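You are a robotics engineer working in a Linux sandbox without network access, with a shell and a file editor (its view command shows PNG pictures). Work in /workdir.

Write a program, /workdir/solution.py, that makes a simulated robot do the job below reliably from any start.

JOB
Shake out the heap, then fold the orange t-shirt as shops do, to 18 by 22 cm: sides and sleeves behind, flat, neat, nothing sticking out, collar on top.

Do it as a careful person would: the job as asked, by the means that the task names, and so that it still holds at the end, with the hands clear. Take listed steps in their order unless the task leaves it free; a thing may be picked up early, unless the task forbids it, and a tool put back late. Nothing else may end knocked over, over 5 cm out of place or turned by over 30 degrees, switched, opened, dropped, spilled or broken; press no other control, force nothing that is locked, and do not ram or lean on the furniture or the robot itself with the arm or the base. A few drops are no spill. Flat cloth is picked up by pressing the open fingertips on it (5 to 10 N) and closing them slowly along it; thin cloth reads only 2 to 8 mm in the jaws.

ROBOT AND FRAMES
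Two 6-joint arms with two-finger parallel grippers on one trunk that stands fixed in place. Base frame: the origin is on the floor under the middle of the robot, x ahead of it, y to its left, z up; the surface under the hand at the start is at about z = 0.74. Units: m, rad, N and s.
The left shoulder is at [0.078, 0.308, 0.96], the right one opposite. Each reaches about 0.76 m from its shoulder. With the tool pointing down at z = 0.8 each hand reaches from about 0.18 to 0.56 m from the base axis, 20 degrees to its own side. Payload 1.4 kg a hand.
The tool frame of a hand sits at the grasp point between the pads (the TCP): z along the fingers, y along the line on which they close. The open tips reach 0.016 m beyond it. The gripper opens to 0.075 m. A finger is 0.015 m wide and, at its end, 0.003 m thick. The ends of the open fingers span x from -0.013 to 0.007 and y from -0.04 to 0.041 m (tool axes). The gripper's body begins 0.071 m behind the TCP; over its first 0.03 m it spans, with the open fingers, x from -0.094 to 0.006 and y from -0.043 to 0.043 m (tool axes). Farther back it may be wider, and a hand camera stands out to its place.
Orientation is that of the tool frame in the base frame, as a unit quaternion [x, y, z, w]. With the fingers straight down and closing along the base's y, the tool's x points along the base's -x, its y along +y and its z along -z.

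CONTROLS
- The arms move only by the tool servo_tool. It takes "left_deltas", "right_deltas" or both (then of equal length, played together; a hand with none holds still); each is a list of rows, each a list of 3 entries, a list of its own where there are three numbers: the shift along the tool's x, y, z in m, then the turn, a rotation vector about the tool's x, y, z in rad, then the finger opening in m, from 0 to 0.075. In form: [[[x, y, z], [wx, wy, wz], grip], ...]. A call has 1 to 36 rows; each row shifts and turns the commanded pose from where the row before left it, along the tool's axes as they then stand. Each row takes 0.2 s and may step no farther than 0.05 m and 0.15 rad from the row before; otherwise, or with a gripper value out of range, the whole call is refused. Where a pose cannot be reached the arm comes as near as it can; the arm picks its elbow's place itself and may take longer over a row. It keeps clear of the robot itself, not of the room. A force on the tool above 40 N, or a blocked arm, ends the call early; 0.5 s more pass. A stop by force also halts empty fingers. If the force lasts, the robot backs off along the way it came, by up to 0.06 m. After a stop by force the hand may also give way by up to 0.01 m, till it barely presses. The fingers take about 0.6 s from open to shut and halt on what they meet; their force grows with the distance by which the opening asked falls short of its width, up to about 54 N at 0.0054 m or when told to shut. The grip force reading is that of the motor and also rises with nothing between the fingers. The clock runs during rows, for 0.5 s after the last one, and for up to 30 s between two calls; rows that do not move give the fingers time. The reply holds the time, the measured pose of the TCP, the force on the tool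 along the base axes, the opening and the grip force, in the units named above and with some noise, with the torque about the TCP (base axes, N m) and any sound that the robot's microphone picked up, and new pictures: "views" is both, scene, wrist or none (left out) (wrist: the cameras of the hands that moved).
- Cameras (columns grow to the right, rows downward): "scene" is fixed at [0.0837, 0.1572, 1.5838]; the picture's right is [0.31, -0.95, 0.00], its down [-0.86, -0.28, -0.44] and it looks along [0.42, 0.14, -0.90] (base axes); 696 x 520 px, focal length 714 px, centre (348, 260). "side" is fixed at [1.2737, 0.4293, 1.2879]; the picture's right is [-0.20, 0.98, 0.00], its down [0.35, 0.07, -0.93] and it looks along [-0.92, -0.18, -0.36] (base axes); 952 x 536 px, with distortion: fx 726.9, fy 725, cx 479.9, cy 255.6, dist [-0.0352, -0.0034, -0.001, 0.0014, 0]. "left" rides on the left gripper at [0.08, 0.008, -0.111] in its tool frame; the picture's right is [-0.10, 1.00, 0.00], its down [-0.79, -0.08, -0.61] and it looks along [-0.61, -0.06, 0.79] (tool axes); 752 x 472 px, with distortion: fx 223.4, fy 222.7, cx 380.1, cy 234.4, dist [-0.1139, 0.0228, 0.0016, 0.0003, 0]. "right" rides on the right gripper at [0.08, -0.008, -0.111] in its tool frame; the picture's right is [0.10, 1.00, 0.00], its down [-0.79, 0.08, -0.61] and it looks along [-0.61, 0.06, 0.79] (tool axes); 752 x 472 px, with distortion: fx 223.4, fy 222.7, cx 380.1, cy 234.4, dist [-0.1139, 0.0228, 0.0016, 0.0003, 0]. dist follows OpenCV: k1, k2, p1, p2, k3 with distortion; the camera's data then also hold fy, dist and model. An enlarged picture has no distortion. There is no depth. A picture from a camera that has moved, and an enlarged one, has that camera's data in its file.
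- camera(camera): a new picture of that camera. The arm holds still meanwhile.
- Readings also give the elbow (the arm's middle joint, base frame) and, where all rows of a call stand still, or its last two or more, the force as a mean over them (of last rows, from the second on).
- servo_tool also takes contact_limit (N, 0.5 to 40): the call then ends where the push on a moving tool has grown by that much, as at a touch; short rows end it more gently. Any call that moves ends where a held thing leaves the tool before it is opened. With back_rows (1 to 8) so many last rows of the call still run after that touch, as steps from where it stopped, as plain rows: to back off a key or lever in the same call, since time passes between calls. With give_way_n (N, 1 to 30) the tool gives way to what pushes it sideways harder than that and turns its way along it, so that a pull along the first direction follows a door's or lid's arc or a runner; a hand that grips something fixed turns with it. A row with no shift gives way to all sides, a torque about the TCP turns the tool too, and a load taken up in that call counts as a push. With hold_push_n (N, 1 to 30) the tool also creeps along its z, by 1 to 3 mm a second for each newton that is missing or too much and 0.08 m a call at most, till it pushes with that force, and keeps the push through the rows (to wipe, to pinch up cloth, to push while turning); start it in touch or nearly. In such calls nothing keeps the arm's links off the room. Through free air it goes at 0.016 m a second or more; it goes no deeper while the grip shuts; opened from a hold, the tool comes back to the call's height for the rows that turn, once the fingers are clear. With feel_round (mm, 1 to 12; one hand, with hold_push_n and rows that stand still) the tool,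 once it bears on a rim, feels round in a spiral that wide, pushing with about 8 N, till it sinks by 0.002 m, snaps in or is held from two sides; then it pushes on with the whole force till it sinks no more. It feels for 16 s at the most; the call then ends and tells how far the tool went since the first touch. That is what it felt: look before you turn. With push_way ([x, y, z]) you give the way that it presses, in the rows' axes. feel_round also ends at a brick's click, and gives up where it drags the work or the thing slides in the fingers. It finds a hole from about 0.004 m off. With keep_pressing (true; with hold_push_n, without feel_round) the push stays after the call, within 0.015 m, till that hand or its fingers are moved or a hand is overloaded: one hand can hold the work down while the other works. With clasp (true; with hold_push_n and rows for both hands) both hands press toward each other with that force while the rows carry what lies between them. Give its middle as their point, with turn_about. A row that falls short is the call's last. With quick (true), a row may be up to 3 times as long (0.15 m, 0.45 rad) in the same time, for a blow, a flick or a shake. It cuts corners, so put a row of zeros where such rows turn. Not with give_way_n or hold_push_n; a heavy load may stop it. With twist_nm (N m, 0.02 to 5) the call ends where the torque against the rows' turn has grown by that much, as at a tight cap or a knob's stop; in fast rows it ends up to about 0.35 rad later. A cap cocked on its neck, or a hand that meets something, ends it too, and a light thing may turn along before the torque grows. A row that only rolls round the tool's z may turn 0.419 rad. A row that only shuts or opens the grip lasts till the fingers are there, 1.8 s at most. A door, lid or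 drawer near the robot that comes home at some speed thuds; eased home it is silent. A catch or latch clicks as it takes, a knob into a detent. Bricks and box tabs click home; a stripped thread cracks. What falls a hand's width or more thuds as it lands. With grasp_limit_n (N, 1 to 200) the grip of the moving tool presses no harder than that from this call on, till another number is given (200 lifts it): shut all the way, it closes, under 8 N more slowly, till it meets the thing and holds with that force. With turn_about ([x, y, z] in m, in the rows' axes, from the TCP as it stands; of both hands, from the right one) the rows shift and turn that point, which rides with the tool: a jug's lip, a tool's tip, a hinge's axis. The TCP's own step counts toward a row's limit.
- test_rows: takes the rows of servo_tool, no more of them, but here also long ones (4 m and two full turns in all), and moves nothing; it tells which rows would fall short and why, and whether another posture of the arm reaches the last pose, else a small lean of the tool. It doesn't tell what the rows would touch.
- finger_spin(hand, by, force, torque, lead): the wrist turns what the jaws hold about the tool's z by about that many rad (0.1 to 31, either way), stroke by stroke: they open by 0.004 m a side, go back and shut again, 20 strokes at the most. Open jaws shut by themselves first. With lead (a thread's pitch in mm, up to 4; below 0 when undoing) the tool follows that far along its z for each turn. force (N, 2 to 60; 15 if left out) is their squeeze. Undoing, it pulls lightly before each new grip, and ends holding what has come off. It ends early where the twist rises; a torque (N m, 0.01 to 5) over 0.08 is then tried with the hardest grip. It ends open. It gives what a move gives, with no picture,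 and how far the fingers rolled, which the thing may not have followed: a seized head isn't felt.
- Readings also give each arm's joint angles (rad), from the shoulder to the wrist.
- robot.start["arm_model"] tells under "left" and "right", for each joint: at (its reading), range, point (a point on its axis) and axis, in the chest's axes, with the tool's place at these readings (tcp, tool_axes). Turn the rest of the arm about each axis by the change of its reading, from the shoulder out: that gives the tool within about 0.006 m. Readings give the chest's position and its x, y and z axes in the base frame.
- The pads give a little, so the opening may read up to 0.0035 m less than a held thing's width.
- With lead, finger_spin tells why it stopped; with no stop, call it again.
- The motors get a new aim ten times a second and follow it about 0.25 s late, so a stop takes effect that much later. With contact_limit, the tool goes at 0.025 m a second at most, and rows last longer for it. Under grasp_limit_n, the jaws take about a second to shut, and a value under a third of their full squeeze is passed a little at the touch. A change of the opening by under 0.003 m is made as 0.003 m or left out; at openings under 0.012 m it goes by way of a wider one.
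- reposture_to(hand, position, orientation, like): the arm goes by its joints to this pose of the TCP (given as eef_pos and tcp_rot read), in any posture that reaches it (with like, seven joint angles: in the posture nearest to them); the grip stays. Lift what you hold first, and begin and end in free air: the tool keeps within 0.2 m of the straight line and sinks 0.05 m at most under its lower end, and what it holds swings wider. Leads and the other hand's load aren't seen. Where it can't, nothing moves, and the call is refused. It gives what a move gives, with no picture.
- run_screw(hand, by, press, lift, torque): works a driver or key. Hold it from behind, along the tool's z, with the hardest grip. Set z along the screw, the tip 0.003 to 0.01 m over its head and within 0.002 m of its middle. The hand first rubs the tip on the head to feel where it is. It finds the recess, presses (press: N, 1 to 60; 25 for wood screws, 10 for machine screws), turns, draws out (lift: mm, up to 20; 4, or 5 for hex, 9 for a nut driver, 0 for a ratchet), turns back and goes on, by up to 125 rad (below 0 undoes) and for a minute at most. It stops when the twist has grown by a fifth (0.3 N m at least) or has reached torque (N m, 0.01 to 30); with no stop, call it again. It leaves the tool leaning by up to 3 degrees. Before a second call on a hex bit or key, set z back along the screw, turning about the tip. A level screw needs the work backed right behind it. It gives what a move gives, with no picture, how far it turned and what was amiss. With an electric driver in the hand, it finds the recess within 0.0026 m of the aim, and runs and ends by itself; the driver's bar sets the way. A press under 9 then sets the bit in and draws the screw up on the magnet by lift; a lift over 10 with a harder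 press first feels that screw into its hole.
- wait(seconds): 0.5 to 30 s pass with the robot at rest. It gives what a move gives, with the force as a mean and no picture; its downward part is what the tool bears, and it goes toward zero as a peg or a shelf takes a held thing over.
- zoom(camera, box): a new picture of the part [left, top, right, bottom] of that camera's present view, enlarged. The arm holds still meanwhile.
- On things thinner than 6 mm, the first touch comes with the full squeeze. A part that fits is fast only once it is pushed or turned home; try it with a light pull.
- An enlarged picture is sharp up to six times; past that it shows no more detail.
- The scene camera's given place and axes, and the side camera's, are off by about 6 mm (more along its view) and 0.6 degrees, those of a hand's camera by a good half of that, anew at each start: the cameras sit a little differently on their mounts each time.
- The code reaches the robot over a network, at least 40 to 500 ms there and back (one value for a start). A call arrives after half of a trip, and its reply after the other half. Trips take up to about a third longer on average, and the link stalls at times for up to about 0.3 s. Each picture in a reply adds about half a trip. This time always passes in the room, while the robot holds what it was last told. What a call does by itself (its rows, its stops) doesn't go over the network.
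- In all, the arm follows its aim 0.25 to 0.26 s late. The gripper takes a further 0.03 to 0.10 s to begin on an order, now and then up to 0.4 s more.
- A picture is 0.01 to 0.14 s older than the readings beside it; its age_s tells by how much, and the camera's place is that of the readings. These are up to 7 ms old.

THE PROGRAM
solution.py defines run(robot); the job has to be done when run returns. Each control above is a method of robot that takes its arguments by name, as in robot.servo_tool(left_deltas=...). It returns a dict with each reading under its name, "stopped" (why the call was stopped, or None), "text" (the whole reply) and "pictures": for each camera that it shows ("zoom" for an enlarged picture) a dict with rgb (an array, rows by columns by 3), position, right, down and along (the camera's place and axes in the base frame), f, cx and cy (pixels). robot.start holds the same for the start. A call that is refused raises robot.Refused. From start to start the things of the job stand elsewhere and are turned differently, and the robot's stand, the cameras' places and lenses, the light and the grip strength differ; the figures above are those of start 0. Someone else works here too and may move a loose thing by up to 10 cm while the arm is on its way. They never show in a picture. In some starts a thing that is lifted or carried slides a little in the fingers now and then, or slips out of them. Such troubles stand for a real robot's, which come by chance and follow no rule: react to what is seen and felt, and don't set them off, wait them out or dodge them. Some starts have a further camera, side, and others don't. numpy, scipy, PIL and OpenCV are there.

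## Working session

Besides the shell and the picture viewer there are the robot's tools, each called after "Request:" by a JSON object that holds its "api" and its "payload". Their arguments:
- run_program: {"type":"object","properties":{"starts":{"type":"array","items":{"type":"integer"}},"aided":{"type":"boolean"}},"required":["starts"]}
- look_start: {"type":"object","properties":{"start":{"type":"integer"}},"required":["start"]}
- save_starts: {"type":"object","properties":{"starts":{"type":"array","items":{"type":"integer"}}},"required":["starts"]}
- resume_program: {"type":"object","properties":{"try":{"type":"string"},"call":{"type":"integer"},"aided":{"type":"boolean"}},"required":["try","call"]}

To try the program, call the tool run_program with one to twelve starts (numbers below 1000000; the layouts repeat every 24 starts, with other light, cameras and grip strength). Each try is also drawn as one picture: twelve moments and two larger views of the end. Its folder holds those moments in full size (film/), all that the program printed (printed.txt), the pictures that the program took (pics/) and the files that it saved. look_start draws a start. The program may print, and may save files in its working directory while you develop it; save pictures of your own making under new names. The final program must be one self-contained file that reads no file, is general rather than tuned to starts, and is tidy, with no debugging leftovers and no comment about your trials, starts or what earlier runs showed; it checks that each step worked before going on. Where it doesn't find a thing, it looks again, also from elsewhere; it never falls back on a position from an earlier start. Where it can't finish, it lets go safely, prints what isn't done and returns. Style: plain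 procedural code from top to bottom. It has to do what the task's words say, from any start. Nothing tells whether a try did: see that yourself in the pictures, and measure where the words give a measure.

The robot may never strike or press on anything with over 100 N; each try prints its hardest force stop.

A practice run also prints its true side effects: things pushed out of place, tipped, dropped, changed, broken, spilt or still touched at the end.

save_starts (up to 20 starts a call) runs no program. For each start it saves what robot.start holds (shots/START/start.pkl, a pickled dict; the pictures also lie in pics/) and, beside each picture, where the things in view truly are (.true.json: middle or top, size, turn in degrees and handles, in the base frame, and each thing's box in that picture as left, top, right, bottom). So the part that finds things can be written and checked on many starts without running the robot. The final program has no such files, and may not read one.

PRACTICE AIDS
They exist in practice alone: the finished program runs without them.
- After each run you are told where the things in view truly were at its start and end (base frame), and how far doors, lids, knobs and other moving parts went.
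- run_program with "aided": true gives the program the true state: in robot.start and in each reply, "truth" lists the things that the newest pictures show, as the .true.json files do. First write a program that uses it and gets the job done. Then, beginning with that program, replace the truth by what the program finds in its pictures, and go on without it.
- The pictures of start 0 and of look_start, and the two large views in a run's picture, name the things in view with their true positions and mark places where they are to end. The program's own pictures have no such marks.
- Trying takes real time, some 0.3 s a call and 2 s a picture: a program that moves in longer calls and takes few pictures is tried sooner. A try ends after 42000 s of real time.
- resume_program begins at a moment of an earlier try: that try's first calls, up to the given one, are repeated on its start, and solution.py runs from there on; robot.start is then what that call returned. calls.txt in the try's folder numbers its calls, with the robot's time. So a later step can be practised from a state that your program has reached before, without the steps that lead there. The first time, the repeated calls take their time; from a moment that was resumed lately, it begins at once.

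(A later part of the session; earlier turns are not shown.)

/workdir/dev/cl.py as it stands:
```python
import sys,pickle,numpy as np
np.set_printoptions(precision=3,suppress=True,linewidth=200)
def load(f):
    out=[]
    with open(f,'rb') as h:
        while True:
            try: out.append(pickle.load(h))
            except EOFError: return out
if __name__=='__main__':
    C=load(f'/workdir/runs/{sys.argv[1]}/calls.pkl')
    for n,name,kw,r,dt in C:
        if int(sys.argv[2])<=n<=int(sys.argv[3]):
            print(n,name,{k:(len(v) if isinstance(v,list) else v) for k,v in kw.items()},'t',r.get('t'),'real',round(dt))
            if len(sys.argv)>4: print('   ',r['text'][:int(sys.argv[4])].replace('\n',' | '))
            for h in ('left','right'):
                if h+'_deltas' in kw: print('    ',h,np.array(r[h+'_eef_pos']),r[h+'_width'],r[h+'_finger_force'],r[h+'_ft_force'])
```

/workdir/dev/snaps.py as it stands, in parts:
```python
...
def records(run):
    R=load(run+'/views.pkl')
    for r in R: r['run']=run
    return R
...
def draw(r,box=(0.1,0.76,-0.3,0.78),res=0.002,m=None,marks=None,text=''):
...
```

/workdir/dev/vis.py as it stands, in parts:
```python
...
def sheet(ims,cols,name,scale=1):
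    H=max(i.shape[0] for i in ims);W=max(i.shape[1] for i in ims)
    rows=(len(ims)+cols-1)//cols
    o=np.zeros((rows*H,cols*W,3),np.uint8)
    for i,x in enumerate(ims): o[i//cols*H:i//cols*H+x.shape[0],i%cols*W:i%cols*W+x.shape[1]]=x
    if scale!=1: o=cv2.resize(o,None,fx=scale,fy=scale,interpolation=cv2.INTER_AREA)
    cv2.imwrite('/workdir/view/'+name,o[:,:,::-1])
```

```bash
cd /workdir/dev; sed -n 301,600p job.py; cat devlog.py; cat edit.py; cat ov.sh
```

```text
# ---------------------------------------------------------------- folding

LANE = 0.333  # the x of the line along which both hands reach the strip's sides
PACKET = np.array([0.18, 0.22])


def hem_grip(mask, frame, across):
    return grip(placed(frame, (across, end_at(mask, frame, -1, across))), -frame[1][1], 0.0, edge_near)


def turn_over(robot, mask, frame, last):
    """Lifts the shirt by the line of its far crease, shakes it and lays it down on its other face. The side beyond
    the crease comes to lie on top."""
    stage('turn')
    outward = SHOULDER_OUT @ frame[1]
    shoulder = edge_near(mask, placed(frame, (0.097, 0.415)), outward)
    held = pinch(robot, {"left": grip(shoulder, outward, -0.5, edge_near), "right": hem_grip(mask, frame, 0.095)})
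    note('  T holds', [local(frame, held[h][0]) for h in HANDS], 'edge', edge_at(mask, frame, 1, 0.05))
    frame = lay_place(0.33, (-CREASE, 0)) if last else lay_place(0.31, (CREASE, 0))
    shake_and_lay(robot, frame, dict.fromkeys(HANDS, CREASE), span(), -0.4)


def frame_by_fold(mask, frame):
    """The frame in which the near fold and the hem lie where they should."""
    low, high = (placed(frame, (edge_at(mask, frame, -1, level), level)) for level in (0.07, 0.35))
    frame = frame_at(low, angle_of(high - low))
    return placed(frame, (HALF_WIDTH, end_at(mask, frame, -1, HALF_WIDTH))), frame[1]


def lay_face_down(robot):
    """Turns the open shirt over till it lies flat on its face, its near side folded in; gives its outline and frame."""
    face_up, turns = False, 0
    for _ in range(7):
        stage('flat')
        mask, views = find_shirt(robot)
        frame, misfit = fit_far_side(mask)
        face_up = face_up or any(sum(print_colours(view, mask)) > 30 for view in views)
        note('fit', misfit, frame[0], round(np.degrees(angle_of(frame[1][1]))), 'face_up', face_up, [int(sum(print_colours(view, mask))) for view in views], 'true', true_face_up())
        profile(mask, frame)
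        if misfit > 0.0135 or abs(frame[1][1, 0]) > 0.3:
            break
        askew = max(abs(edge_at(mask, frame, -1, level) + HALF_WIDTH) for level in (0.07, 0.35))
        if turns and not face_up and misfit < 0.008 and askew < 0.018 + 0.004 * turns:
            return mask, frame_by_fold(mask, frame)
        too_far = np.linalg.norm(hem_grip(mask, frame, 0.095)["point"] - ARM_BASE["right"]) - 0.595
        if too_far > 0:
            nudge(robot, hem_grip(mask, frame, 0.02), (too_far + 0.055) * direction(-2.15))
        else:
            turn_over(robot, mask, frame, face_up)
            face_up, turns = not face_up, turns + 1
    raise Disarray("the shirt doesn't come to lie flat")


def fold_over(robot, frame, wish, along):
    """The left hand takes a point of the far side over the crease, and this much along it."""
    start, orientation = pinch(robot, {"left": wish})["left"]
    u, v = local(frame, start)
    carry_over(robot, start, orientation, placed(frame, (2 * CREASE - u, v + along)))


def fold_sides(robot):
    """Lays the shirt on its face, the near side folded in, and takes the far side over: first by its sleeve, then by
    the hem's corner."""
    mask, frame = lay_face_down(robot)
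    stage('far')
    across, along = frame[1]
    tip = corner_of(mask, frame, SLEEVE_TIP, np.array([1, 0.15]))
    fold_over(robot, frame, grip(tip, unit(across + 0.15 * along), 1.0, inward=-across, aside=-0.004 * along), -0.005)
    mask, _ = find_shirt(robot)
    profile(mask, frame)
    stage('tuck')
    edge = edge_at(mask, frame, 1, 0.03)
    if edge > HALF_WIDTH + 0.02:
        corner = placed(frame, (edge, end_at(mask, frame, -1, edge - 0.025) + 0.025))
        fold_over(robot, frame, grip(corner, across, -1.57, edge_near, tilt=0.25), 0.0)


def strip_frame(mask):
    """The frame of the shirt with both sides folded in, and its length."""
    frame = frame_at((0, 0), np.pi / 2)
    for _ in range(2):
        levels = local(frame, GRID[mask])[:, 1]
        low, high = (placed(frame, ((edge_at(mask, frame, -1, level) + edge_at(mask, frame, 1, level)) / 2, level))
                     for level in (levels.min() + 0.07, levels.max() - 0.08))
        frame = frame_at(low, angle_of(high - low))
    bottom, top = end_at(mask, frame, -1, 0), max(end_at(mask, frame, 1, across) for across in (-0.05, 0.05))
    width = np.ptp(np.percentile(local(frame, GRID[mask])[:, 0], (0.3, 99.7)))
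    profile(mask, (placed(frame, (0, bottom)), frame[1]))
    note('strip', placed(frame, (0, bottom)), round(np.degrees(angle_of(frame[1][1]))), top - bottom, width)
    if not (0.38 < top - bottom < 0.46 and width < 0.225):
        raise Disarray("the sides don't lie folded in")
    return (placed(frame, (0, bottom)), frame[1]), top - bottom


def side_grip(mask, frame, side, end, inset):
    """A grip of the strip's near (side -1) or far (side 1) edge, this far from its hem (end -1) or top (end 1).
    The hand leans away from the one on the other side."""
    level = end_at(mask, frame, end, side * 0.065) - end * inset
    point = placed(frame, (edge_at(mask, frame, side, level), level))
    return grip(point, side * frame[1][0], -1.3 * side, edge_near, tilt=0.55)


def pinch_both_sides(robot, mask, frame, end, inset):
    grips = {"left": side_grip(mask, frame, 1, end, inset), "right": side_grip(mask, frame, -1, end, inset)}
    move(robot, {hand: to((grips[hand]["point"][0], *aim[hand][0][1:])) for hand in HANDS}, **BRISK)
    return pinch(robot, grips)


def draw_by_hem(robot, mask, frame):
    """Draws the strip to the right; the left hand, reaching across, falls a little behind."""
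    stage('drag')
    held = pinch_both_sides(robot, mask, frame, -1, 0.02)
    goal = frame_at((LANE - 0.008, -0.14), 1.47)
    spots = {hand: local(frame, held[hand][0]) for hand in HANDS}
    spots = {hand: np.array([np.sign(u) * max(abs(u) + 0.015, 0.068), v]) for hand, (u, v) in spots.items()}
    arrivals = stances_for({hand: (placed(goal, spots[hand]), goal[1][0], heading, 0.55)
                            for hand, heading in zip(HANDS, (-1.3, 1.3))})
    move(robot, {hand: tips_at(hand, placed(frame, spots[hand] - (0, 0.025)), 0.014, held[hand][1]) for hand in HANDS},
         *({hand: tips_at(hand, placed(goal, spots[hand] - (0, on)), height, arrivals[hand]) for hand in HANDS}
           for on, height in ((-0.005, 0.016), (0, 0.01))), step=0.035)
    check_hold(HANDS)
    let_go(robot, HANDS)


def bring_into_reach(robot):
    """Moves the strip to where both hands reach its shoulders; gives its outline, frame and length."""
    stage('strip')
    mask, _ = find_shirt(robot)
    for _ in range(5):
        frame, length = strip_frame(mask)
        x, y = placed(frame, (0, length))
        if y > 0.32:
            draw_by_hem(robot, mask, frame)
        elif abs(x - LANE) > 0.021:
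            nudge(robot, side_grip(mask, frame, 1, 1, 0.03), np.array([LANE - x, 0.008]))
        else:
            return mask, frame, length
        mask, _ = look(robot, MIDDLE_VIEW)
    raise Setback("the shirt doesn't come within reach")


def fold_in_half(robot):
    """Takes both shoulders over toward the hem, and gives the strip's frame. The hands stop short of the hem, for the
    pinched end comes down turned back."""
    mask, frame, length = bring_into_reach(robot)
    stage('half')
    held = pinch_both_sides(robot, mask, frame, 1, 0.018)
    note('  held', [local(frame, held[h][0]) for h in HANDS])
    ways = []
    for angle in np.linspace(0.55, np.pi, 8):
        share = angle / np.pi
        ways.append({})
        for hand, side in zip(HANDS, (1, -1)):
            u, v = local(frame, held[hand][0])
            radius = v - length / 2
            spot = (u + 0.018 * side - 0.008 * share, length / 2 + radius * np.cos(angle) + P['short'] * share)
            height = 0.6 * radius * np.sin(angle) + 0.035 * share
            ways[-1][hand] = tips_at(hand, placed(frame, spot), height, held[hand][1])
    move(robot, *ways, step=0.035)
    check_hold(HANDS)
    let_go(robot, HANDS)
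    return frame


def look_at_packet(robot):
    """The outline of the shirt that is folded in half, and whether the yellow under its collar lies free."""
    mask, views = look(robot, MIDDLE_VIEW)
    if not is_shirt(mask):
        raise Disarray("the shirt is not where it was folded")
    mask = hull_of(shirt_mask(views, 0.015))
    snap(views, mask, truth(), '.packet'); note('  print', [(view['camera'], *map(int, print_colours(view, mask))) for view in views])
    return mask, any(print_colours(view, mask)[0] > 180 for view in views if view["camera"] == "right")


def unroll_collar(robot, mask, frame):
    """The left hand pins the fold down, and the right one strokes the turned-back collar over the hem."""
    stage('unroll')
    fold = end_at(mask, frame, 1, 0)
    middle = (edge_at(mask, frame, -1, fold - 0.04) + edge_at(mask, frame, 1, fold - 0.04)) / 2
    note('  fold', fold, middle, 'bottom', end_at(mask, frame, -1, 0))
    across, along = frame[1]
    pinning, stroking = turn(-0.7 * at(across, 0)) @ facing(angle_of(across)), facing(angle_of(along), 0.45)

    def both(pin, stroke):
        """Aims for the fingertips, each given by how far it is beyond the fold and how high."""
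        return {"left": tips_at("left", placed(frame, (middle, fold + pin[0])), pin[1], pinning, 0.0),
                "right": tips_at("right", placed(frame, (middle, fold + stroke[0])), stroke[1], stroking, 0.07)}

    shift.update({hand: np.zeros(3) for hand in HANDS})
    ways = both((0.14, 0.16), (-0.08, 0.16)), both((0.08, 0.09), (-0.05, 0.09)), both((0, 0.065), (-0.04, 0.07))
    for view in views_of(move(robot, *ways, both((-0.005, 0.06), (-0.04, 0.07)), views="wrist")):
        hand = view["camera"]
        shift[hand] = view["error"][3:] + (measured(hand)[0] - aim[hand][0]) * (0.8, 0.5, 0.5)
        note('  shift', hand, shift[hand], view['agreed'])
    pin, unloaded = (-0.02, -0.007), reading["right_ft_force"][2]
    move(robot, both((-0.02, 0.03), (-0.035, 0.07)), both((-0.02, 0), (-0.022, 0.065)),
         *(both(pin, stroke) for stroke in ((-0.022, 0.045), (-0.034, 0.025), (-0.049, 0.015))), step=0.03)
    note('  pinned', unloaded, [(measured(h)[0], reading[h + '_ft_force']) for h in HANDS], told())
    height = 0.024 if reading["right_ft_force"][2] - unloaded > 3 else 0.016  # pressing would drag the whole packet
    move(robot, both(pin, (-0.06, height)), both(pin, (-0.105, height)), both(pin, (-0.24, 0.018)), step=0.023)
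    move(robot, {hand: above(hand, 0.06) for hand in HANDS})


def finish_packet(robot, frame):
    """Strokes the collar over till it lies on top, and measures the packet."""
    mask, _ = look_at_packet(robot)
    for _ in range(3):
        unroll_collar(robot, mask, frame)
        stage('end')
        mask, unrolled = look_at_packet(robot)
        size = np.sort(cv2.minAreaRect(np.argwhere(mask).astype(np.float32))[1]) * CELL
        note('END', size, mask.sum() * CELL ** 2 / size.prod(), unrolled, 'v', end_at(mask, frame, -1, 0), end_at(mask, frame, 1, 0), told(), DEV.get('truth', {}).get('corners'))
        if unrolled and max(abs(size - PACKET)) < 0.022 and mask.sum() * CELL ** 2 > 0.87 * size.prod():
            return size
        if unrolled:
            raise Disarray("the packet is not neat, or at %.2f by %.2f m not of the right size" % tuple(size))
    raise Disarray("the collar doesn't come to lie on top")


# ---------------------------------------------------------------- the whole job

def withdraw(robot, hands):
    """Lets go, and takes one hand after the other up and out of the way; a hand that is held up steps aside first."""
    for hand in hands:
        side = 1 if hand == "left" else -1
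        for dodge in np.array([(0, 0, 0), (-0.06, 0.03, 0.02), (0, 0.08, 0.02), (0.06, 0.04, 0.05)]) * (1, side, 1):
            try:
                move(robot, {hand: to(aim[hand][0] + dodge, None, 0.03)})
                move(robot, {hand: drawn_back(hand, 0.9)}, {hand: to(aim[hand][0] + (0, 0.1 * side, 0.17))},
                     {hand: PARKED[hand]})
                renew_aims([hand], 0.008)
                break
            except Setback:
                note('WITHDRAW held up', hand)
                continue


def carriers():
    """The hands that hold the shirt up."""
    return [hand for hand in HANDS if holds_cloth(hand) and aim[hand][0][2] > 0.85]


def persist(robot, step, *arguments):
    """Does a step, and tries it again after a setback that leaves the shirt lying in order."""
    for tries_left in (2, 1, 0):
        try:
            return step(robot, *arguments)
        except Setback as setback:
            if isinstance(setback, Disarray) or carriers() or not tries_left:
                raise
            note('SETBACK (step)', setback)
            withdraw(robot, HANDS)


def take_up_anew(robot, attempt):
    """Gets the shirt into both hands again after a setback; each attempt takes it by another end."""
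    holder = max(carriers(), key=lambda hand: aim[hand][0][2], default=None)
    withdraw(robot, [hand for hand in HANDS if hand != holder])
    if holder is None:
        holder, way = "left", direction(np.pi / 2 + (0, 0, 0.7, -0.6)[attempt % 4])
        pinch(robot, {holder: grip(*tip_of(find_shirt(robot)[0], way), -0.3)})
    take_trailing_end(robot, holder)


def run(robot):
    robot = Logged(robot); n = startno()  #dev
    P.update(short=(0.102, 0.112)[n % 2]); note(P)  #dev
    stage('survey')
    mask = survey(robot)
    for attempt in range(8):
        try:
            if attempt == 0 and is_shirt(mask):
                take_heap(robot, mask)
            else:
                take_up_anew(robot, attempt)
            spread_out(robot)
            persist(robot, fold_sides)
            size = persist(robot, finish_packet, persist(robot, fold_in_half))
            print("The shirt is folded to %.2f by %.2f m." % tuple(size))
            return
        except Cap: return  #dev
        except Setback as setback:
            note('SETBACK', setback)
            stage('setback')
            if time.time() - DEV['t0'] > 4000: return  #dev
    withdraw(robot, HANDS)


# ---- development only
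import os, pickle, time
np.set_printoptions(precision=3, suppress=True, linewidth=200)
DEV = {'n': 0, 'stage': '', 't0': time.time()}
def note(*a):
    a = [round(float(x), 4) if isinstance(x, (float, np.floating)) else x for x in a]
    with open('log.txt', 'a') as f: print(f"[{DEV['n']} t{reading.get('t',0)}]", *a, file=f)
def stage(name):
    DEV['stage'] = name
    if 'mock' in DEV: DEV['mock'].stage(name)
def startno():
    return int(os.getcwd().split('start')[-1].split('_')[0])
def tryno():
    return int(os.getcwd().split('/')[-1].split('_')[0])
class Cap(Exception): pass
class Logged:
    def __init__(s, robot):
        s.robot = robot; s.start = robot.start; s.Refused = robot.Refused
        pickle.dump(robot.start, open('start.pkl', 'wb'))
    def __getattr__(s, name):
        def call(**kw):
            t = time.time(); r = getattr(s.robot, name)(**kw); DEV['n'] += 1
            lean = dict(r, pictures={c: {k: v for k, v in p.items() if k != 'rgb'} for c, p in r.get('pictures', {}).items()})
            if 'truth' in r:
                lean['truth'] = [x for x in r['truth'] if 'shirt' in x['name']]
                if lean['truth']: DEV['truth'] = lean['truth'][0]
            with open('calls.pkl', 'ab') as f: pickle.dump((DEV['n'], name, kw, lean, time.time() - t), f)
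            if time.time() - DEV['t0'] > DEV.get('cap', 8500): note('CAP'); DEV['cap'] = 1e9; raise Cap
            if r.get('stopped'): note('STOPPED', r['stopped'])
            if 'out of reach' in r.get('text', ''): note('SHORT', r['text'][r['text'].index('out of reach') - 11:][:220].split('\n')[0])
            return r
        return call
def snap(views, mask=None, marks=(), tag=''):
    lean = [dict(v, rgb=cv2.imencode('.jpg', v['rgb'], [1, 95])[1]) for v in views]
    with open('views.pkl', 'ab') as f:
        pickle.dump(dict(n=DEV['n'], tag=DEV['stage'] + tag, views=lean, mask=None if mask is None else np.packbits(mask), marks=np.array(marks), truth=DEV.get('truth'),
                         aim=dict(aim), hands={h: measured(h) for h in aim}, state=(dict(droop), dict(cast), dict(shift))), f)
def truth():
    t = DEV.get('truth'); return np.array(t['own_corners'] + [t['neck']]) if t else np.zeros((5, 3))
def told():
    t = DEV.get('truth'); return f"open {t['lies_open']} top {t['top_z']} {truth().ravel()}" if t else ''
def held_names():
    d = np.array([np.linalg.norm(truth() - measured(h)[0], axis=1) for h in HANDS]); return [(int(x.argmin()), round(float(x.min()), 3)) for x in d]
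def profile(mask, frame):
    points = local(frame, GRID[mask]); ends = np.percentile(points[:, 1], [0.2, 99.8])
    rows = [np.percentile(points[abs(points[:, 1] - v) < 0.008, 0], [0.5, 99.5]) for v in np.linspace(ends[0] + 0.02, ends[1] - 0.05, 7)]
    note('  profile', ends, np.array(rows).T.ravel())
P = {}
def true_face_up():
    c = truth(); return float(np.sign(np.cross(c[1] - c[0], c[4] - c[0])[2]))
def sub(path, pairs):
    s=open(path).read()
    for a,b in pairs:
        assert s.count(a)==1,(path,a,s.count(a))
        s=s.replace(a,b)
    open(path,'w').write(s)
def between(path,a,b,new):
    s=open(path).read(); assert s.count(a)==1,(a,s.count(a)); i=s.index(a); j=s.index(b,i) if b else len(s)
    open(path,'w').write(s[:i]+new+s[j:])
for d in /workdir/runs/$1_start*; do echo "== ${d##*/} $(head -1 $d/log.txt | cut -c7-90)"; grep -E "SETBACK|STOPPED|SHORT|CAP|WITHDRAW|\] (pair|hem|END|strip) [^l]|\] fit|\]   fold" $d/log.txt | sed -E 's/ \[ ?[-0-9. ]{60,}.*//' | cut -c1-${2:-125}; done
```

```bash
cd /workdir/dev; cat /workdir/runs/031_start118/log.txt | sed -E 's/ \[ ?[-0-9. ]{60,}.*//' | cut -c1-190 | head -120; cat snaps.py
```

```text
[0 t0] {'short': 0.102}
[2 t5.3] survey [462, 419, 314, 405, 543, 307, 396] {'left': array([-0.284, -0.064], dtype=float32), 'right': array([-0.299,  0.011], dtype=float32), 'scene': array([-0.304, -0.066], dtype=f
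[3 t10.4]   pinch left [0.434 0.164] moved [-7.2 -8.4] agreed 40.0 shift [0.093 0.175 3.818]
[4 t13.7]   closed left bite 0.028 0.009 head 21 tilt 0.04 off 0 lag [ 2.365  3.297 20.28 ] 9.6 w 0.0023 52.2
[7 t22.6] ends look [0, 44, 114] area 0.0493 open 0.35 top 0.813
[8 t25.6]   pinch left [0.346 0.362] moved [ 0.8 -0.4] agreed 93.0 shift [-2.329  0.526  4.514]
[8 t25.6]   pinch right [ 0.378 -0.028] moved [ 0.  -0.4] agreed 60.0 shift [ 1.533 -6.046 -8.056]
[9 t29.3]   closed left bite 0.028 0.009 head 14 tilt 0.04 off 0 lag [ 3.107 -2.894 16.908] 10.4 w 0.0023 52.3
[9 t29.3]   closed right bite 0.028 0.009 head -3 tilt 0.12 off 0 lag [ 4.712  5.977 13.487] 5.5 w 0.0025 52.1
[10 t33.4]   stretch 0.356 0.3582
[11 t34.6]   stretch 0.388 0.3847
[12 t35.6]   stretch 0.42 0.4161
[13 t36.7]   stretch 0.452 0.4465
[14 t37.8]   stretch 0.484 0.4717
[16 t41.4]   settled pair open 0.15 top 1.184
[17 t44.4] pair [(3, 0.025), (2, 0.031)] 0.4717 open 0.48 top 0.874
[19 t48.8]   pinch left [0.287 0.251] moved [-9.486 -0.312] agreed 44.0 shift [3.794 6.619 3.789]
[19 t48.8]   pinch right [0.295 0.034] moved [-2.524 -0.083] agreed 20.0 shift [ 7.401 -7.105 -7.568]
[20 t52.5]   closed left bite 0.028 0.009 head -88 tilt 0.28 off 0 lag [19.974  1.788 14.547] 17.9 w 0.0025 52.0
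[20 t52.5]   closed right bite 0.028 0.009 head 92 tilt 0.28 off 0 lag [11.185  7.821 15.601] 6.4 w 0.0023 51.5
[21 t55.9]   stretch 0.21 0.2073
[22 t57.0]   stretch 0.242 0.2385
[23 t58.0]   stretch 0.274 0.2564
[25 t61.5]   settled hem open 0.13 top 1.28
[26 t64.9] hem [(0, 0.017), (1, 0.048)] 0.2564 open 0.5 top 0.962
[28 t69.8]   pinch left [0.243 0.048] moved [1.067 0.583] agreed 44.0 shift [4.625 1.433 2.512]
[29 t73.0]   closed left bite 0.028 0.009 head -36 tilt 0.2 off 0 lag [ 2.646  2.872 18.517] 9.0 w 0.0038 42.0
[30 t74.6] place [0.31 0.13] 89.9544 0.0001
[31 t78.5]   stretch 0.3606 0.3521
[32 t79.5]   stretch 0.3926 0.3737
[34 t83.5]   settled long open 0.22 top 1.291
[34 t83.5] spread 0.3737
[35 t89.2] laid 0.3737 [('left', array([0.258, 0.513, 0.763]), 0.0034), ('right', array([0.229, 0.155, 0.77 ]), 0.002)] open 0.71 top 0.775
[38 t99.7] flat look [62, 70, 0, 57, 88] area 0.1146 open 0.76 top 0.773
[38 t99.7] fit 0.0105 [0.377 0.12 ] 109 face_up True [61, 0, 0, 0, 0] true -1.0
[38 t99.7]   profile [0.004 0.424]
[38 t99.7] SETBACK the shirt doesn't come to lie flat
[44 t115.1] setback look [58, 85, 0, 62, 87] area 0.1145 open 0.76 top 0.773
[45 t118.0]   pinch left [0.307 0.549] moved [0.8 0.4] agreed 24.0 shift [-1.173 -1.574  2.917]
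[46 t121.2]   closed left bite 0.028 0.009 head 4 tilt 0.04 off 0 lag [ 0.189 -0.134 17.905] 8.7 w 0.0023 52.2
[49 t129.4]   settled tail1 open 0.1 top 1.348
[51 t135.3] tail2 look [0, 69] area 0.0474 open 0.31 top 0.854
[52 t137.8]   pinch right [0.385 0.109] moved [2.8 1.6] agreed 34.0 shift [  8.018  -8.622 -10.897]
[53 t141.0]   closed right bite 0.028 0.009 head 35 tilt 0.28 off 0 lag [ 3.849 12.163 18.981] 5.0 w 0.0022 51.8
[54 t144.0]   stretch 0.3569 0.3563
[55 t145.2]   stretch 0.3889 0.3883
[56 t146.2]   stretch 0.4209 0.4187
[57 t147.2]   stretch 0.4529 0.449
[58 t148.2]   stretch 0.4849 0.4722
[60 t151.6]   settled pair open 0.17 top 1.179
[61 t154.7] pair [(4, 0.035), (0, 0.006)] 0.4722 open 0.4 top 0.871
[61 t154.7]   -> right
[63 t158.9]   pinch right [0.283 0.021] moved [ 0. 18.] agreed 39.0 shift [ 5.932 -3.59  -7.626]
[64 t162.3]   closed right bite 0.028 0.009 head 109 tilt 0.04 off 0 lag [ 7.78   4.658 12.566] 4.5 w 0.0027 46.3
[65 t165.3]   stretch 0.3727 0.3718
[66 t166.3]   stretch 0.4047 0.3989
[67 t167.4]   stretch 0.4367 0.427
[68 t168.3]   stretch 0.4687 0.4499
[70 t171.9]   settled pair open 0.16 top 1.179
[71 t174.9] pair [(4, 0.026), (1, 0.017)] 0.4499 open 0.41 top 0.868
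[71 t174.9]   -> left
[73 t179.0]   pinch left [0.323 0.28 ] moved [  1.6 -10. ] agreed 55.0 shift [4.966 3.143 7.225]
[74 t182.3]   closed left bite 0.028 0.009 head -95 tilt 0.04 off 0 lag [19.465  2.351 15.656] 12.6 w 0.0034 46.2
[75 t185.2]   stretch 0.393 0.3907
[76 t186.2]   stretch 0.425 0.4206
[77 t187.2]   stretch 0.457 0.4494
[78 t188.3]   stretch 0.489 0.4725
[80 t191.8]   settled pair open 0.24 top 1.184
[81 t195.0] pair [(3, 0.037), (1, 0.016)] 0.4725 open 0.31 top 0.871
[81 t195.0]   -> right
[83 t199.3]   pinch right [0.337 0.079] moved [ 0.8 12.4] agreed 55.0 shift [ 5.108 -4.572 -9.33 ]
[84 t202.5]   closed right bite 0.028 0.009 head 118 tilt 0.04 off 0 lag [ 7.629  5.289 16.609] 4.1 w 0.0025 52.1
[85 t205.6]   stretch 0.2999 0.2951
[86 t206.6]   stretch 0.3319 0.3273
[87 t207.8]   stretch 0.3639 0.3593
[88 t208.8]   stretch 0.3959 0.3858
[89 t209.8]   stretch 0.4279 0.4091
[91 t213.4]   settled pair open 0.16 top 1.183
[92 t216.5] pair [(3, 0.034), (2, 0.04)] 0.4091 open 0.34 top 0.877
[92 t216.5]   -> left
[94 t220.8]   pinch left [0.331 0.207] moved [6. 8.] agreed 49.0 shift [7.376 1.158 7.596]
[95 t224.2]   closed left bite 0.028 0.009 head -116 tilt 0.04 off 0 lag [20.338 -5.268 16.242] 10.8 w 0.0031 52.0
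[96 t227.4]   stretch 0.3138 0.3094
[97 t228.5]   stretch 0.3458 0.3419
[98 t229.5]   stretch 0.3778 0.3736
[99 t230.5]   stretch 0.4098 0.4006
[100 t231.6]   stretch 0.4418 0.423
[102 t235.4]   settled pair open 0.17 top 1.186
[103 t238.4] pair [(0, 0.099), (2, 0.034)] 0.423 open 0.42 top 0.876
[103 t238.4]   -> right
[105 t243.2]   pinch right [0.251 0.157] moved [-4.8 14.8] agreed 21.0 shift [  6.536  -4.611 -10.616]
[106 t246.7]   closed right bite 0.028 0.009 head 109 tilt 0.2 off 0 lag [ 5.419 10.071 20.272] 5.4 w 0.0022 51.9
[107 t250.0]   stretch 0.2757 0.2698
[108 t251.1]   stretch 0.3077 0.3018
[109 t252.1]   stretch 0.3397 0.3339
[110 t253.1]   stretch 0.3717 0.3639
[111 t254.2]   stretch 0.4037 0.3877
[113 t257.9]   settled pair open 0.19 top 1.184
[114 t260.9] pair [(0, 0.085), (3, 0.053)] 0.3877 open 0.47 top 0.874
[114 t260.9]   -> left
[116 t266.0]   pinch left [0.217 0.175] moved [2. 4.] agreed 21.0 shift [-0.209  0.226  0.983]
[117 t269.4]   closed left bite 0.028 0.009 head 64 tilt 0.28 off 0 lag [ 12.315 -15.557  16.269] 12.5 w 0.0031 45.6
[117 t269.4] SETBACK the shirt doesn't come to hang by its sleeves
"""usage: snaps.py out cols scale runglob tagregex [box x0 x1 y0 y1]"""
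import sys,glob,re,pickle,cv2,numpy as np,core
from cl import load
from vis import sheet
def records(run):
    R=load(run+'/views.pkl')
    for r in R: r['run']=run
    return R
def views(r): return [dict(v,rgb=cv2.imdecode(v['rgb'],1)) for v in r['views']]
def mask(r): return None if r['mask'] is None else np.unpackbits(r['mask'])[:400*660].reshape(400,660)>0
def draw(r,box=(0.1,0.76,-0.3,0.78),res=0.002,m=None,marks=None,text=''):
    X,Y=np.meshgrid(np.arange(box[1],box[0],-res),np.arange(box[3],box[2],-res),indexing='ij'); P=np.dstack([X,Y,X*0+0.744]); num=0; den=1e-9
    for v in views(r):
        im=cv2.remap(v['rgb'],core.project(v,P).astype(np.float32),None,cv2.INTER_LINEAR)
        t,l=core.tints_of(cv2.GaussianBlur(im,(0,0),0.7)); t=t-v['table_tint']; good=((abs(t[...,0])<0.15)&(abs(t[...,1])<0.3)|(t[...,1]>0.55))&(l>3.3)
        h=v['position'][2]-0.74; px=(np.sum((P[...,:2]-v['position'][:2])**2,-1)+h*h)/h/v['f']
        w=(good+0.002*(im.sum(2)>0))*(0.002/px)**4*(0.5 if v['camera']=='scene' else 1); num=num+im*w[...,None]; den=den+w[...,None]
    im=np.ascontiguousarray((num/den).astype(np.uint8)); pix=lambda p:np.round(np.stack([box[3]-p[...,1],box[1]-p[...,0]],-1)/res).astype(np.int32)
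    m=mask(r) if m is None else m
    if m is not None:
        for c in cv2.findContours(m.astype(np.uint8),cv2.RETR_LIST,cv2.CHAIN_APPROX_NONE)[0]: cv2.polylines(im,[pix(core.GRID[c[:,0,1],c[:,0,0]])],True,(255,255,255),1)
    for k,p in enumerate(r['marks'] if marks is None else marks): cv2.circle(im,tuple(map(int,pix(np.array(p[:2])))),3,[(0,0,255),(255,0,255),(0,255,255),(255,255,0),(0,0,0),(255,255,255)][k%6],-1)
    o=f" o{r['truth']['lies_open']} z{r['truth']['top_z']}" if r['truth'] else ''
    cv2.putText(im,f"{r['run'].split('start')[1]} {r['n']} {r['tag']}{o} {text}",(3,16),0,0.55,(255,255,0),2); return im
if __name__=='__main__':
    box=tuple(map(float,sys.argv[6:10])) or (0.1,0.76,-0.3,0.78); ims=[]
    for run in sorted(glob.glob(sys.argv[4] if sys.argv[4][0]=='/' else '/workdir/runs/'+sys.argv[4])):
        ims+=[draw(r,box,0.002/float(sys.argv[3])) for r in records(run) if re.search(sys.argv[5],r['tag'])]
    sheet(ims,int(sys.argv[2]),sys.argv[1],1)
```

```bash
cd /workdir/dev; python snaps.py a.png 4 0.9 '031_start118' 'pair.look|hem.look|flat.look|tail2.look' 0.1 0.7 -0.2 0.65; ls /workdir/view/a.png; ls /workdir/runs/031_start118/pics | head -80 | tr '\n' ' '
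```

```text
/workdir/view/a.png
000_left.json 000_left.png 000_right.json 000_right.png 000_scene.json 000_scene.png 000_side.json 000_side.png 001_left.json 001_left.png 001_right.json 001_right.png 002_left.json 002_left.png 002_right.json 002_right.png 002_scene.json 002_scene.png 003_left.json 003_left.png 009_left.json 009_left.png 009_right.json 009_right.png 009_scene.json 009_scene.png 010_left.json 010_left.png 010_right.json 010_right.png 022_left.json 022_left.png 022_right.json 022_right.png 022_scene.json 022_scene.png 024_left.json 024_left.png 024_right.json 024_right.png 033_left.json 033_left.png 033_right.json 033_right.png 033_scene.json 033_scene.png 035_left.json 035_left.png 048_left.json 048_left.png 048_right.json 048_right.png 049_left.json 049_left.png 049_right.json 049_right.png 049_scene.json 049_scene.png 055_left.json 055_left.png 055_right.json 055_right.png 057_left.json 057_left.png 057_right.json 057_right.png 057_scene.json 057_scene.png 058_left.json 058_left.png 066_right.json 066_right.png 066_scene.json 066_scene.png 067_right.json 067_right.png 077_left.json 077_left.png 077_right.json 077_right.png 
```

View /workdir/view/a.png

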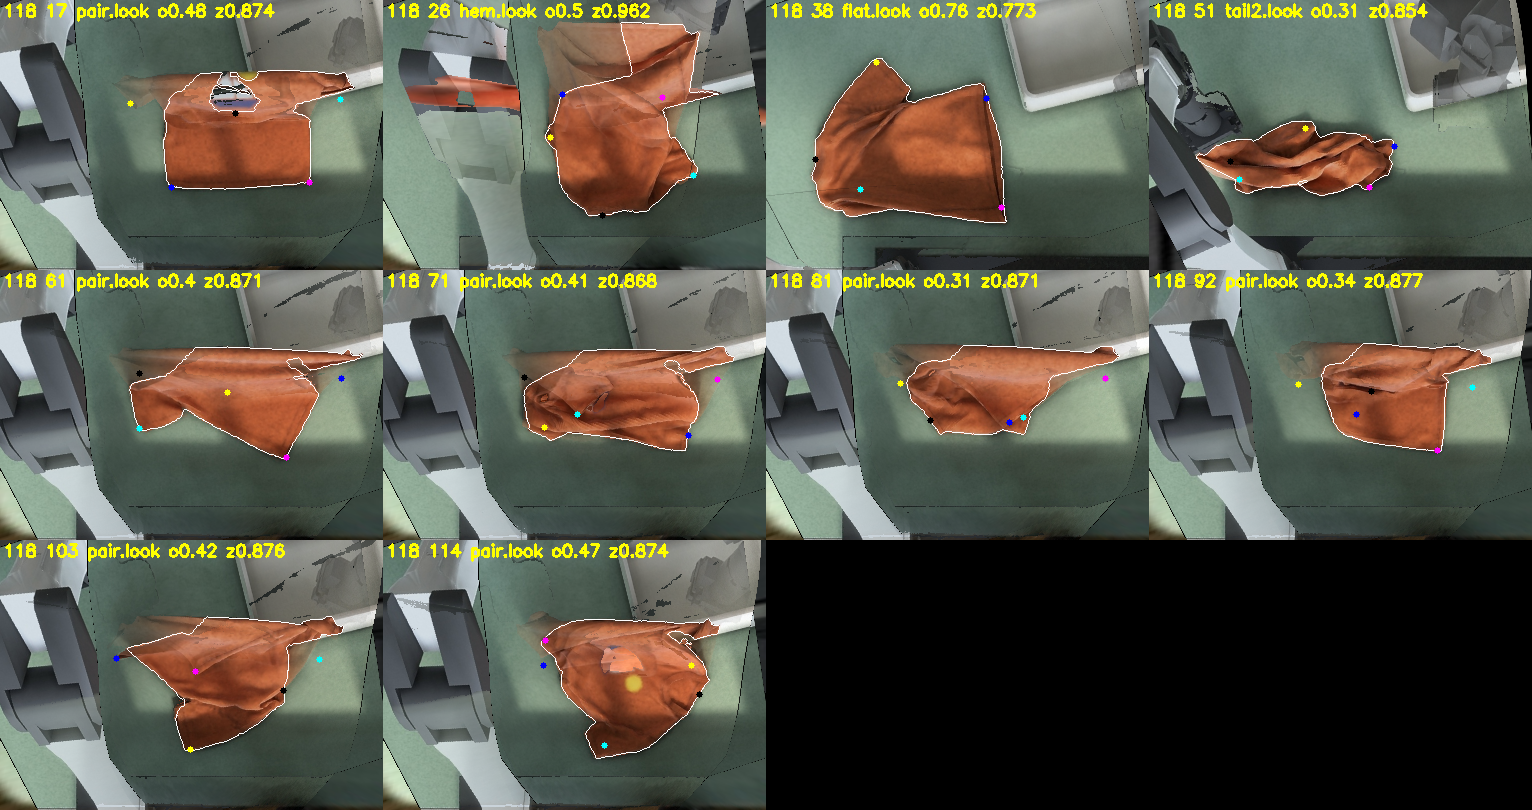

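```bash
cd /workdir/dev; cat > pairs.py <<'E'
import glob,re,sys
for run in sorted(glob.glob('/workdir/runs/0[23]*_start*')):
    try: L=open(run+'/log.txt').read().split('\n')
    except: continue
    out=[]
    for l in L:
        m=re.search(r'\] pair \[\((\d), ([\d.]+)\), \((\d), ([\d.]+)\)\] ([\d.]+)',l)
        if m: out.append('%s%s:%.2f'%tuple(['HHSSN'[int(m[k])]+m[k] if float(m[k+1])<0.06 else '..' for k in (1,3)]+[float(m[5])]))
        m=re.search(r'\]   -> (\w)',l)
        if m: out.append('>'+m[1])
        m=re.search(r'\] hem \[\((\d), ([\d.]+)\), \((\d), ([\d.]+)\)\] ([\d.]+)',l)
        if m: out.append('| hem %s %s w%.3f'%(m[2],m[4],float(m[5])))
        m=re.search(r'\] laid ([\d.]+) .*\), ([\d.]+)\), .*\), ([\d.]+)\)\]',l)
        if m and not any('laid' in o for o in out[-1:]) and out and 'hem' in out[-1]: out.append('laid %s %s %s'%(m[1],m[2],m[3]))
        m=re.search(r'\] fit ([\d.]+) \[.*?\] (\d+)',l)
        if m and out and 'laid' in out[-1]: out.append('fit %s %s'%(m[1],m[2]))
        if 'SETBACK' in l: out.append('!!')
    if out: print(run.split('/')[-1].replace('_start',' '),' '.join(out))
E
python pairs.py | tail -100
```

```text
029 100 S2S3:0.50 | hem 0.011 0.064 w0.254 laid 0.3841 0.0036 0.0029 fit 0.0108 85 !! !! ....:0.44 >l S2..:0.46 >r S2S3:0.37 >l ..S3:0.26 >r ..S2:0.41 >l S3S2:0.48 | hem 0.022 0.067 w0.249 laid 0.4159 0.0022 0.0029 fit 0.0083 92 !!
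029 101 S3S2:0.50 | hem 0.023 0.056 w0.257 laid 0.4341 0.0028 0.0022 fit 0.0029 91
029 102 S3S2:0.47 | hem 0.024 0.05 w0.231 laid 0.4221 0.0025 0.0025 fit 0.0042 91
029 103 S2S3:0.50 | hem 0.015 0.066 w0.262 !! ....:0.47 >r S2S3:0.45 | hem 0.019 0.065 w0.262 laid 0.4048 0.0034 0.0031 fit 0.0089 84 !! !!
029 104 S2S3:0.50 | hem 0.013 0.069 w0.257 laid 0.4125 0.0027 0.003 fit 0.0082 94
029 105 S2S3:0.50 | hem 0.017 0.04 w0.274 laid 0.4088 0.0035 0.0024 fit 0.0053 89
029 106 S3S2:0.49 | hem 0.021 0.061 w0.255 laid 0.4228 0.0032 0.0021 fit 0.0032 87 !! !!
029 107 S3S2:0.46 | hem 0.021 0.052 w0.252 laid 0.4052 0.0022 0.0022 fit 0.0032 87
029 108 S3S2:0.49 | hem 0.012 0.043 w0.263 laid 0.4154 0.0029 0.0023 fit 0.0034 92
029 109 S3S2:0.48 | hem 0.016 0.052 w0.248 laid 0.3705 0.0029 0.0023 fit 0.0032 84 !! !! N4H0:0.45 >l S2H0:0.54 >r S2S3:0.53 !!
029 110 S3S2:0.49 | hem 0.014 0.055 w0.229 !! ..H1:0.43 >r ..S2:0.37 >l ..S2:0.48 >r H0..:0.37 >l S2..:0.36 | hem 0.005 0.101 w0.223 !!
029 111 S3S2:0.49 | hem 0.02 0.057 w0.247 laid 0.3741 0.0024 0.0028 fit 0.0048 87 !! !! N4H1:0.52 >r N4H0:0.48 >l S2H0:0.54 >r S2S3:0.50 | hem 0.014 0.051 w0.273 laid 0.3851 0.0032 0.0022 fit 0.0048 87
031 112 S3S2:0.49 | hem 0.019 0.054 w0.258 laid 0.3769 0.003 0.0022 fit 0.0032 85
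031 113 S3S2:0.48 | hem 0.015 0.047 w0.272 laid 0.4361 0.0033 0.0022 fit 0.0032 94
031 114 S3S2:0.49 | hem 0.022 0.054 w0.254 laid 0.4111 0.003 0.0019 fit 0.0035 92
031 115 S3S2:0.50 | hem 0.013 0.057 w0.258 laid 0.429 0.0025 0.0023 fit 0.0032 87
031 116 S2S3:0.49 | hem 0.016 0.052 w0.261 laid 0.4105 0.0024 0.0022 fit 0.0068 92
031 117 S2S3:0.47 | hem 0.008 0.072 w0.260 laid 0.3996 0.0027 0.003 fit 0.0058 85
031 118 S3S2:0.47 | hem 0.017 0.048 w0.256 laid 0.3737 0.0034 0.002 fit 0.0105 109 !! N4H0:0.47 >r N4H1:0.45 >l S3H1:0.47 >r S3S2:0.41 >l ..S2:0.42 >r ..S3:0.39 >l !!
031 119 S2S3:0.49 | hem 0.024 0.063 w0.255 laid 0.3693 0.0033 0.0029 fit 0.0032 91 !!
031 120 S2S3:0.50 | hem 0.01 0.059 w0.269 laid 0.4078 0.0029 0.0023 fit 0.0071 92 !!
031 121 S3S2:0.47 | hem 0.019 0.063 w0.252 laid 0.3999 0.0028 0.0024 fit 0.0035 85
031 122 S3S2:0.48 | hem 0.03 0.067 w0.230 laid 0.4038 0.003 0.0022 fit 0.0041 84
031 123 S2S3:0.48 | hem 0.01 0.089 w0.248 laid 0.379 0.0032 0.0028 fit 0.0061 82
```

```bash
cd /workdir/dev; cat > peak.py <<'E'
import glob,sys
from cl import load
for run in sorted(glob.glob('/workdir/runs/%s_start*'%sys.argv[1])):
    C=load(run+'/calls.pkl'); o=[(c[3]['truth'][0]['lies_open'],c[0]) for c in C if c[3].get('truth')]
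    print(run.split('/')[-1], 'first',o[0][0],'last',o[-1][0],'peaks',sorted(o,reverse=True)[:8])
print(C[-1][3]['truth'])
E
python peak.py 031; ls /workdir/runs/031_start112; cat /workdir/start0/pics/000_scene.json | head -50; ls /workdir/shots | head -3; cat /workdir/shots/0/pics/*scene.true.json | head -120 | tr -d ' \n'
```

```text
031_start112 first 0.21 last 0.26 peaks [(0.8, 42), (0.8, 41), (0.8, 40), (0.8, 39), (0.8, 38), (0.77, 37), (0.75, 36), (0.71, 58)]
031_start113 first 0.21 last 0.28 peaks [(0.73, 61), (0.73, 60), (0.73, 59), (0.73, 58), (0.73, 57), (0.72, 62), (0.71, 41), (0.71, 40)]
031_start114 first 0.21 last 0.27 peaks [(0.74, 62), (0.74, 61), (0.74, 60), (0.74, 59), (0.73, 41), (0.73, 40), (0.73, 39), (0.73, 38)]
031_start115 first 0.21 last 0.28 peaks [(0.74, 42), (0.74, 41), (0.74, 40), (0.74, 39), (0.73, 62), (0.73, 61), (0.73, 60), (0.73, 59)]
031_start116 first 0.2 last 0.27 peaks [(0.69, 61), (0.69, 60), (0.69, 59), (0.69, 58), (0.69, 57), (0.68, 56), (0.66, 49), (0.66, 48)]
031_start117 first 0.2 last 0.28 peaks [(0.73, 53), (0.73, 52), (0.73, 51), (0.73, 50), (0.72, 54), (0.72, 49), (0.72, 42), (0.72, 41)]
031_start118 first 0.21 last 0.47 peaks [(0.76, 45), (0.76, 44), (0.76, 43), (0.76, 42), (0.76, 41), (0.76, 40), (0.76, 39), (0.76, 38)]
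031_start119 first 0.2 last 0.7 peaks [(0.78, 44), (0.78, 43), (0.78, 42), (0.78, 41), (0.78, 40), (0.76, 88), (0.76, 87), (0.76, 86)]
031_start120 first 0.2 last 0.29 peaks [(0.69, 53), (0.69, 52), (0.69, 51), (0.69, 50), (0.68, 54), (0.66, 49), (0.66, 44), (0.66, 43)]
031_start121 first 0.21 last 0.28 peaks [(0.79, 42), (0.79, 41), (0.79, 40), (0.79, 39), (0.79, 38), (0.74, 51), (0.74, 50), (0.74, 49)]
031_start122 first 0.21 last 0.27 peaks [(0.73, 62), (0.73, 61), (0.73, 60), (0.73, 59), (0.73, 58), (0.72, 57), (0.7, 41), (0.7, 40)]
031_start123 first 0.2 last 0.28 peaks [(0.74, 53), (0.74, 52), (0.74, 51), (0.74, 50), (0.73, 54), (0.72, 49), (0.66, 42), (0.66, 41)]
[{'name': 'orange t-shirt', 'centre': [0.322, -0.022, 0.752], 'corners': [[0.427, -0.131, 0.751], [0.411, 0.065, 0.762], [0.23, 0.072, 0.752], [0.226, -0.122, 0.746]], 'top_z': 0.782, 'own_corners': [[0.395, -0.136, 0.757], [0.271, -0.118, 0.747], [0.378, -0.036, 0.753], [0.302, -0.006, 0.754]], 'lies_open': 0.28, 'neck': [0.315, -0.123, 0.748]}]
calls.pkl
calls.txt
film
film.png
log.txt
pics
printed.txt
solution.py
start.pkl
table.pkl
views.pkl
{"position": [0.0837, 0.1572, 1.5838], "right": [0.3091, -0.951, 0.0], "down": [-0.8552, -0.2779, -0.4374], "along": [0.416, 0.1352, -0.8993], "f": 714.3, "cx": 348.0, "cy": 260.0, "age_s": 0.051}0
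1
10
{"time_s":0.0,"things":[{"name":"oranget-shirt","centre":[0.417,0.351,0.772],"corners":[[0.518,0.3,0.744],[0.369,0.468,0.748],[0.319,0.395,0.742],[0.488,0.251,0.744]],"top_z":0.851,"own_corners":[[0.496,0.355,0.741],[0.424,0.346,0.741],[0.368,0.449,0.741],[0.472,0.274,0.741]],"lies_open":0.2,"neck":[0.333,0.373,0.745],"box":[182,211,371,346]},{"name":"redmailerleftinnerwall","centre":[0.34,-0.158,0.741],"handles":[[0.34,-0.134,0.741]],"moves":"turns","axis":[1.0,0.0,0.0],"pivot":[0.34,-0.19,0.741],"now":0.0,"shut_open":[90.0,0.0],"box":[637,421,696,519]},{"name":"redmailerleftwalltop","centre":[0.34,-0.193,0.741],"moves":"turns","axis":[1.0,0.0,0.0],"pivot":[0.34,-0.197,0.741],"now":0.0,"shut_open":[90.0,0.0]},{"name":"redmailerleftouterwall","centre":[0.34,-0.229,0.741],"moves":"turns","axis":[1.0,0.0,0.0],"pivot":[0.34,-0.262,0.741],"now":-0.0,"shut_open":[90.0,0.0]},{"name":"redmailerleftfrontear","centre":[0.255,-0.241,0.741],"handles":[[0.259,-0.223,0.741]],"moves":"turns","axis":[1.0,0.0,0.0],"pivot":[0.253,-0.265,0.741],"now":-0.0,"shut_open":[90.0,0.0]},{"name":"redmailerleftbackear","centre":[0.425,-0.241,0.741],"handles":[[0.421,-0.223,0.741]],"moves":"turns","axis":[1.0,0.0,0.0],"pivot":[0.427,-0.265,0.741],"now":0.0,"shut_open":[90.0,0.0]},{"name":"redmailerleftlidwing","centre":[0.511,-0.249,0.741],"handles":[[0.522,-0.225,0.741]],"moves":"turns","axis":[1.0,0.0,0.0],"pivot":[0.51,-0.273,0.741],"now":0.0,"shut_open":[90.0,0.0]},{"name":"enamelbasin","centre":[0.654,0.015,0.78],"size":[0.31,0.24,0.08],"yaw":-88.0,"tilt":0,"foot_top_z":[0.74,0.82],"box":[446,72,696,286]},{"name":"redmailerfrontwall","centre":[0.254,-0.35,0.741],"moves":"turns","axis":[0.0,1.0,0.0],"pivot":[0.286,-0.35,0.741],"now":0.0,"shut_open":[90.0,0.0]}]}
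```

```bash
cd /workdir/dev; cat > longs.py <<'E'
import sys,glob,numpy as np
from snaps import *
ims=[]
for run in sorted(glob.glob('/workdir/runs/%s_start*'%sys.argv[1])):
    R=records(run)
    h=[r for r in R if r['tag']=='hem.look']; p=[r for r in R if r['tag']=='hem.pinch']; f=[r for r in R if r['tag']=='flat.look']
    if not (h and p and f): continue
    ims+=[draw(h[0],(0.12,0.62,-0.15,0.38),0.0024,marks=list(h[0]['marks'])+[np.r_[p[0]['marks'][0],0]]),draw(f[0],(0.12,0.62,0.02,0.66),0.0024)[:,:266]]
ims=[np.hstack([a,b]) for a,b in zip(ims[::2],ims[1::2])]
sheet(ims,3,'a.png',1)
E
python longs.py 031
```

```text
(no output)
```

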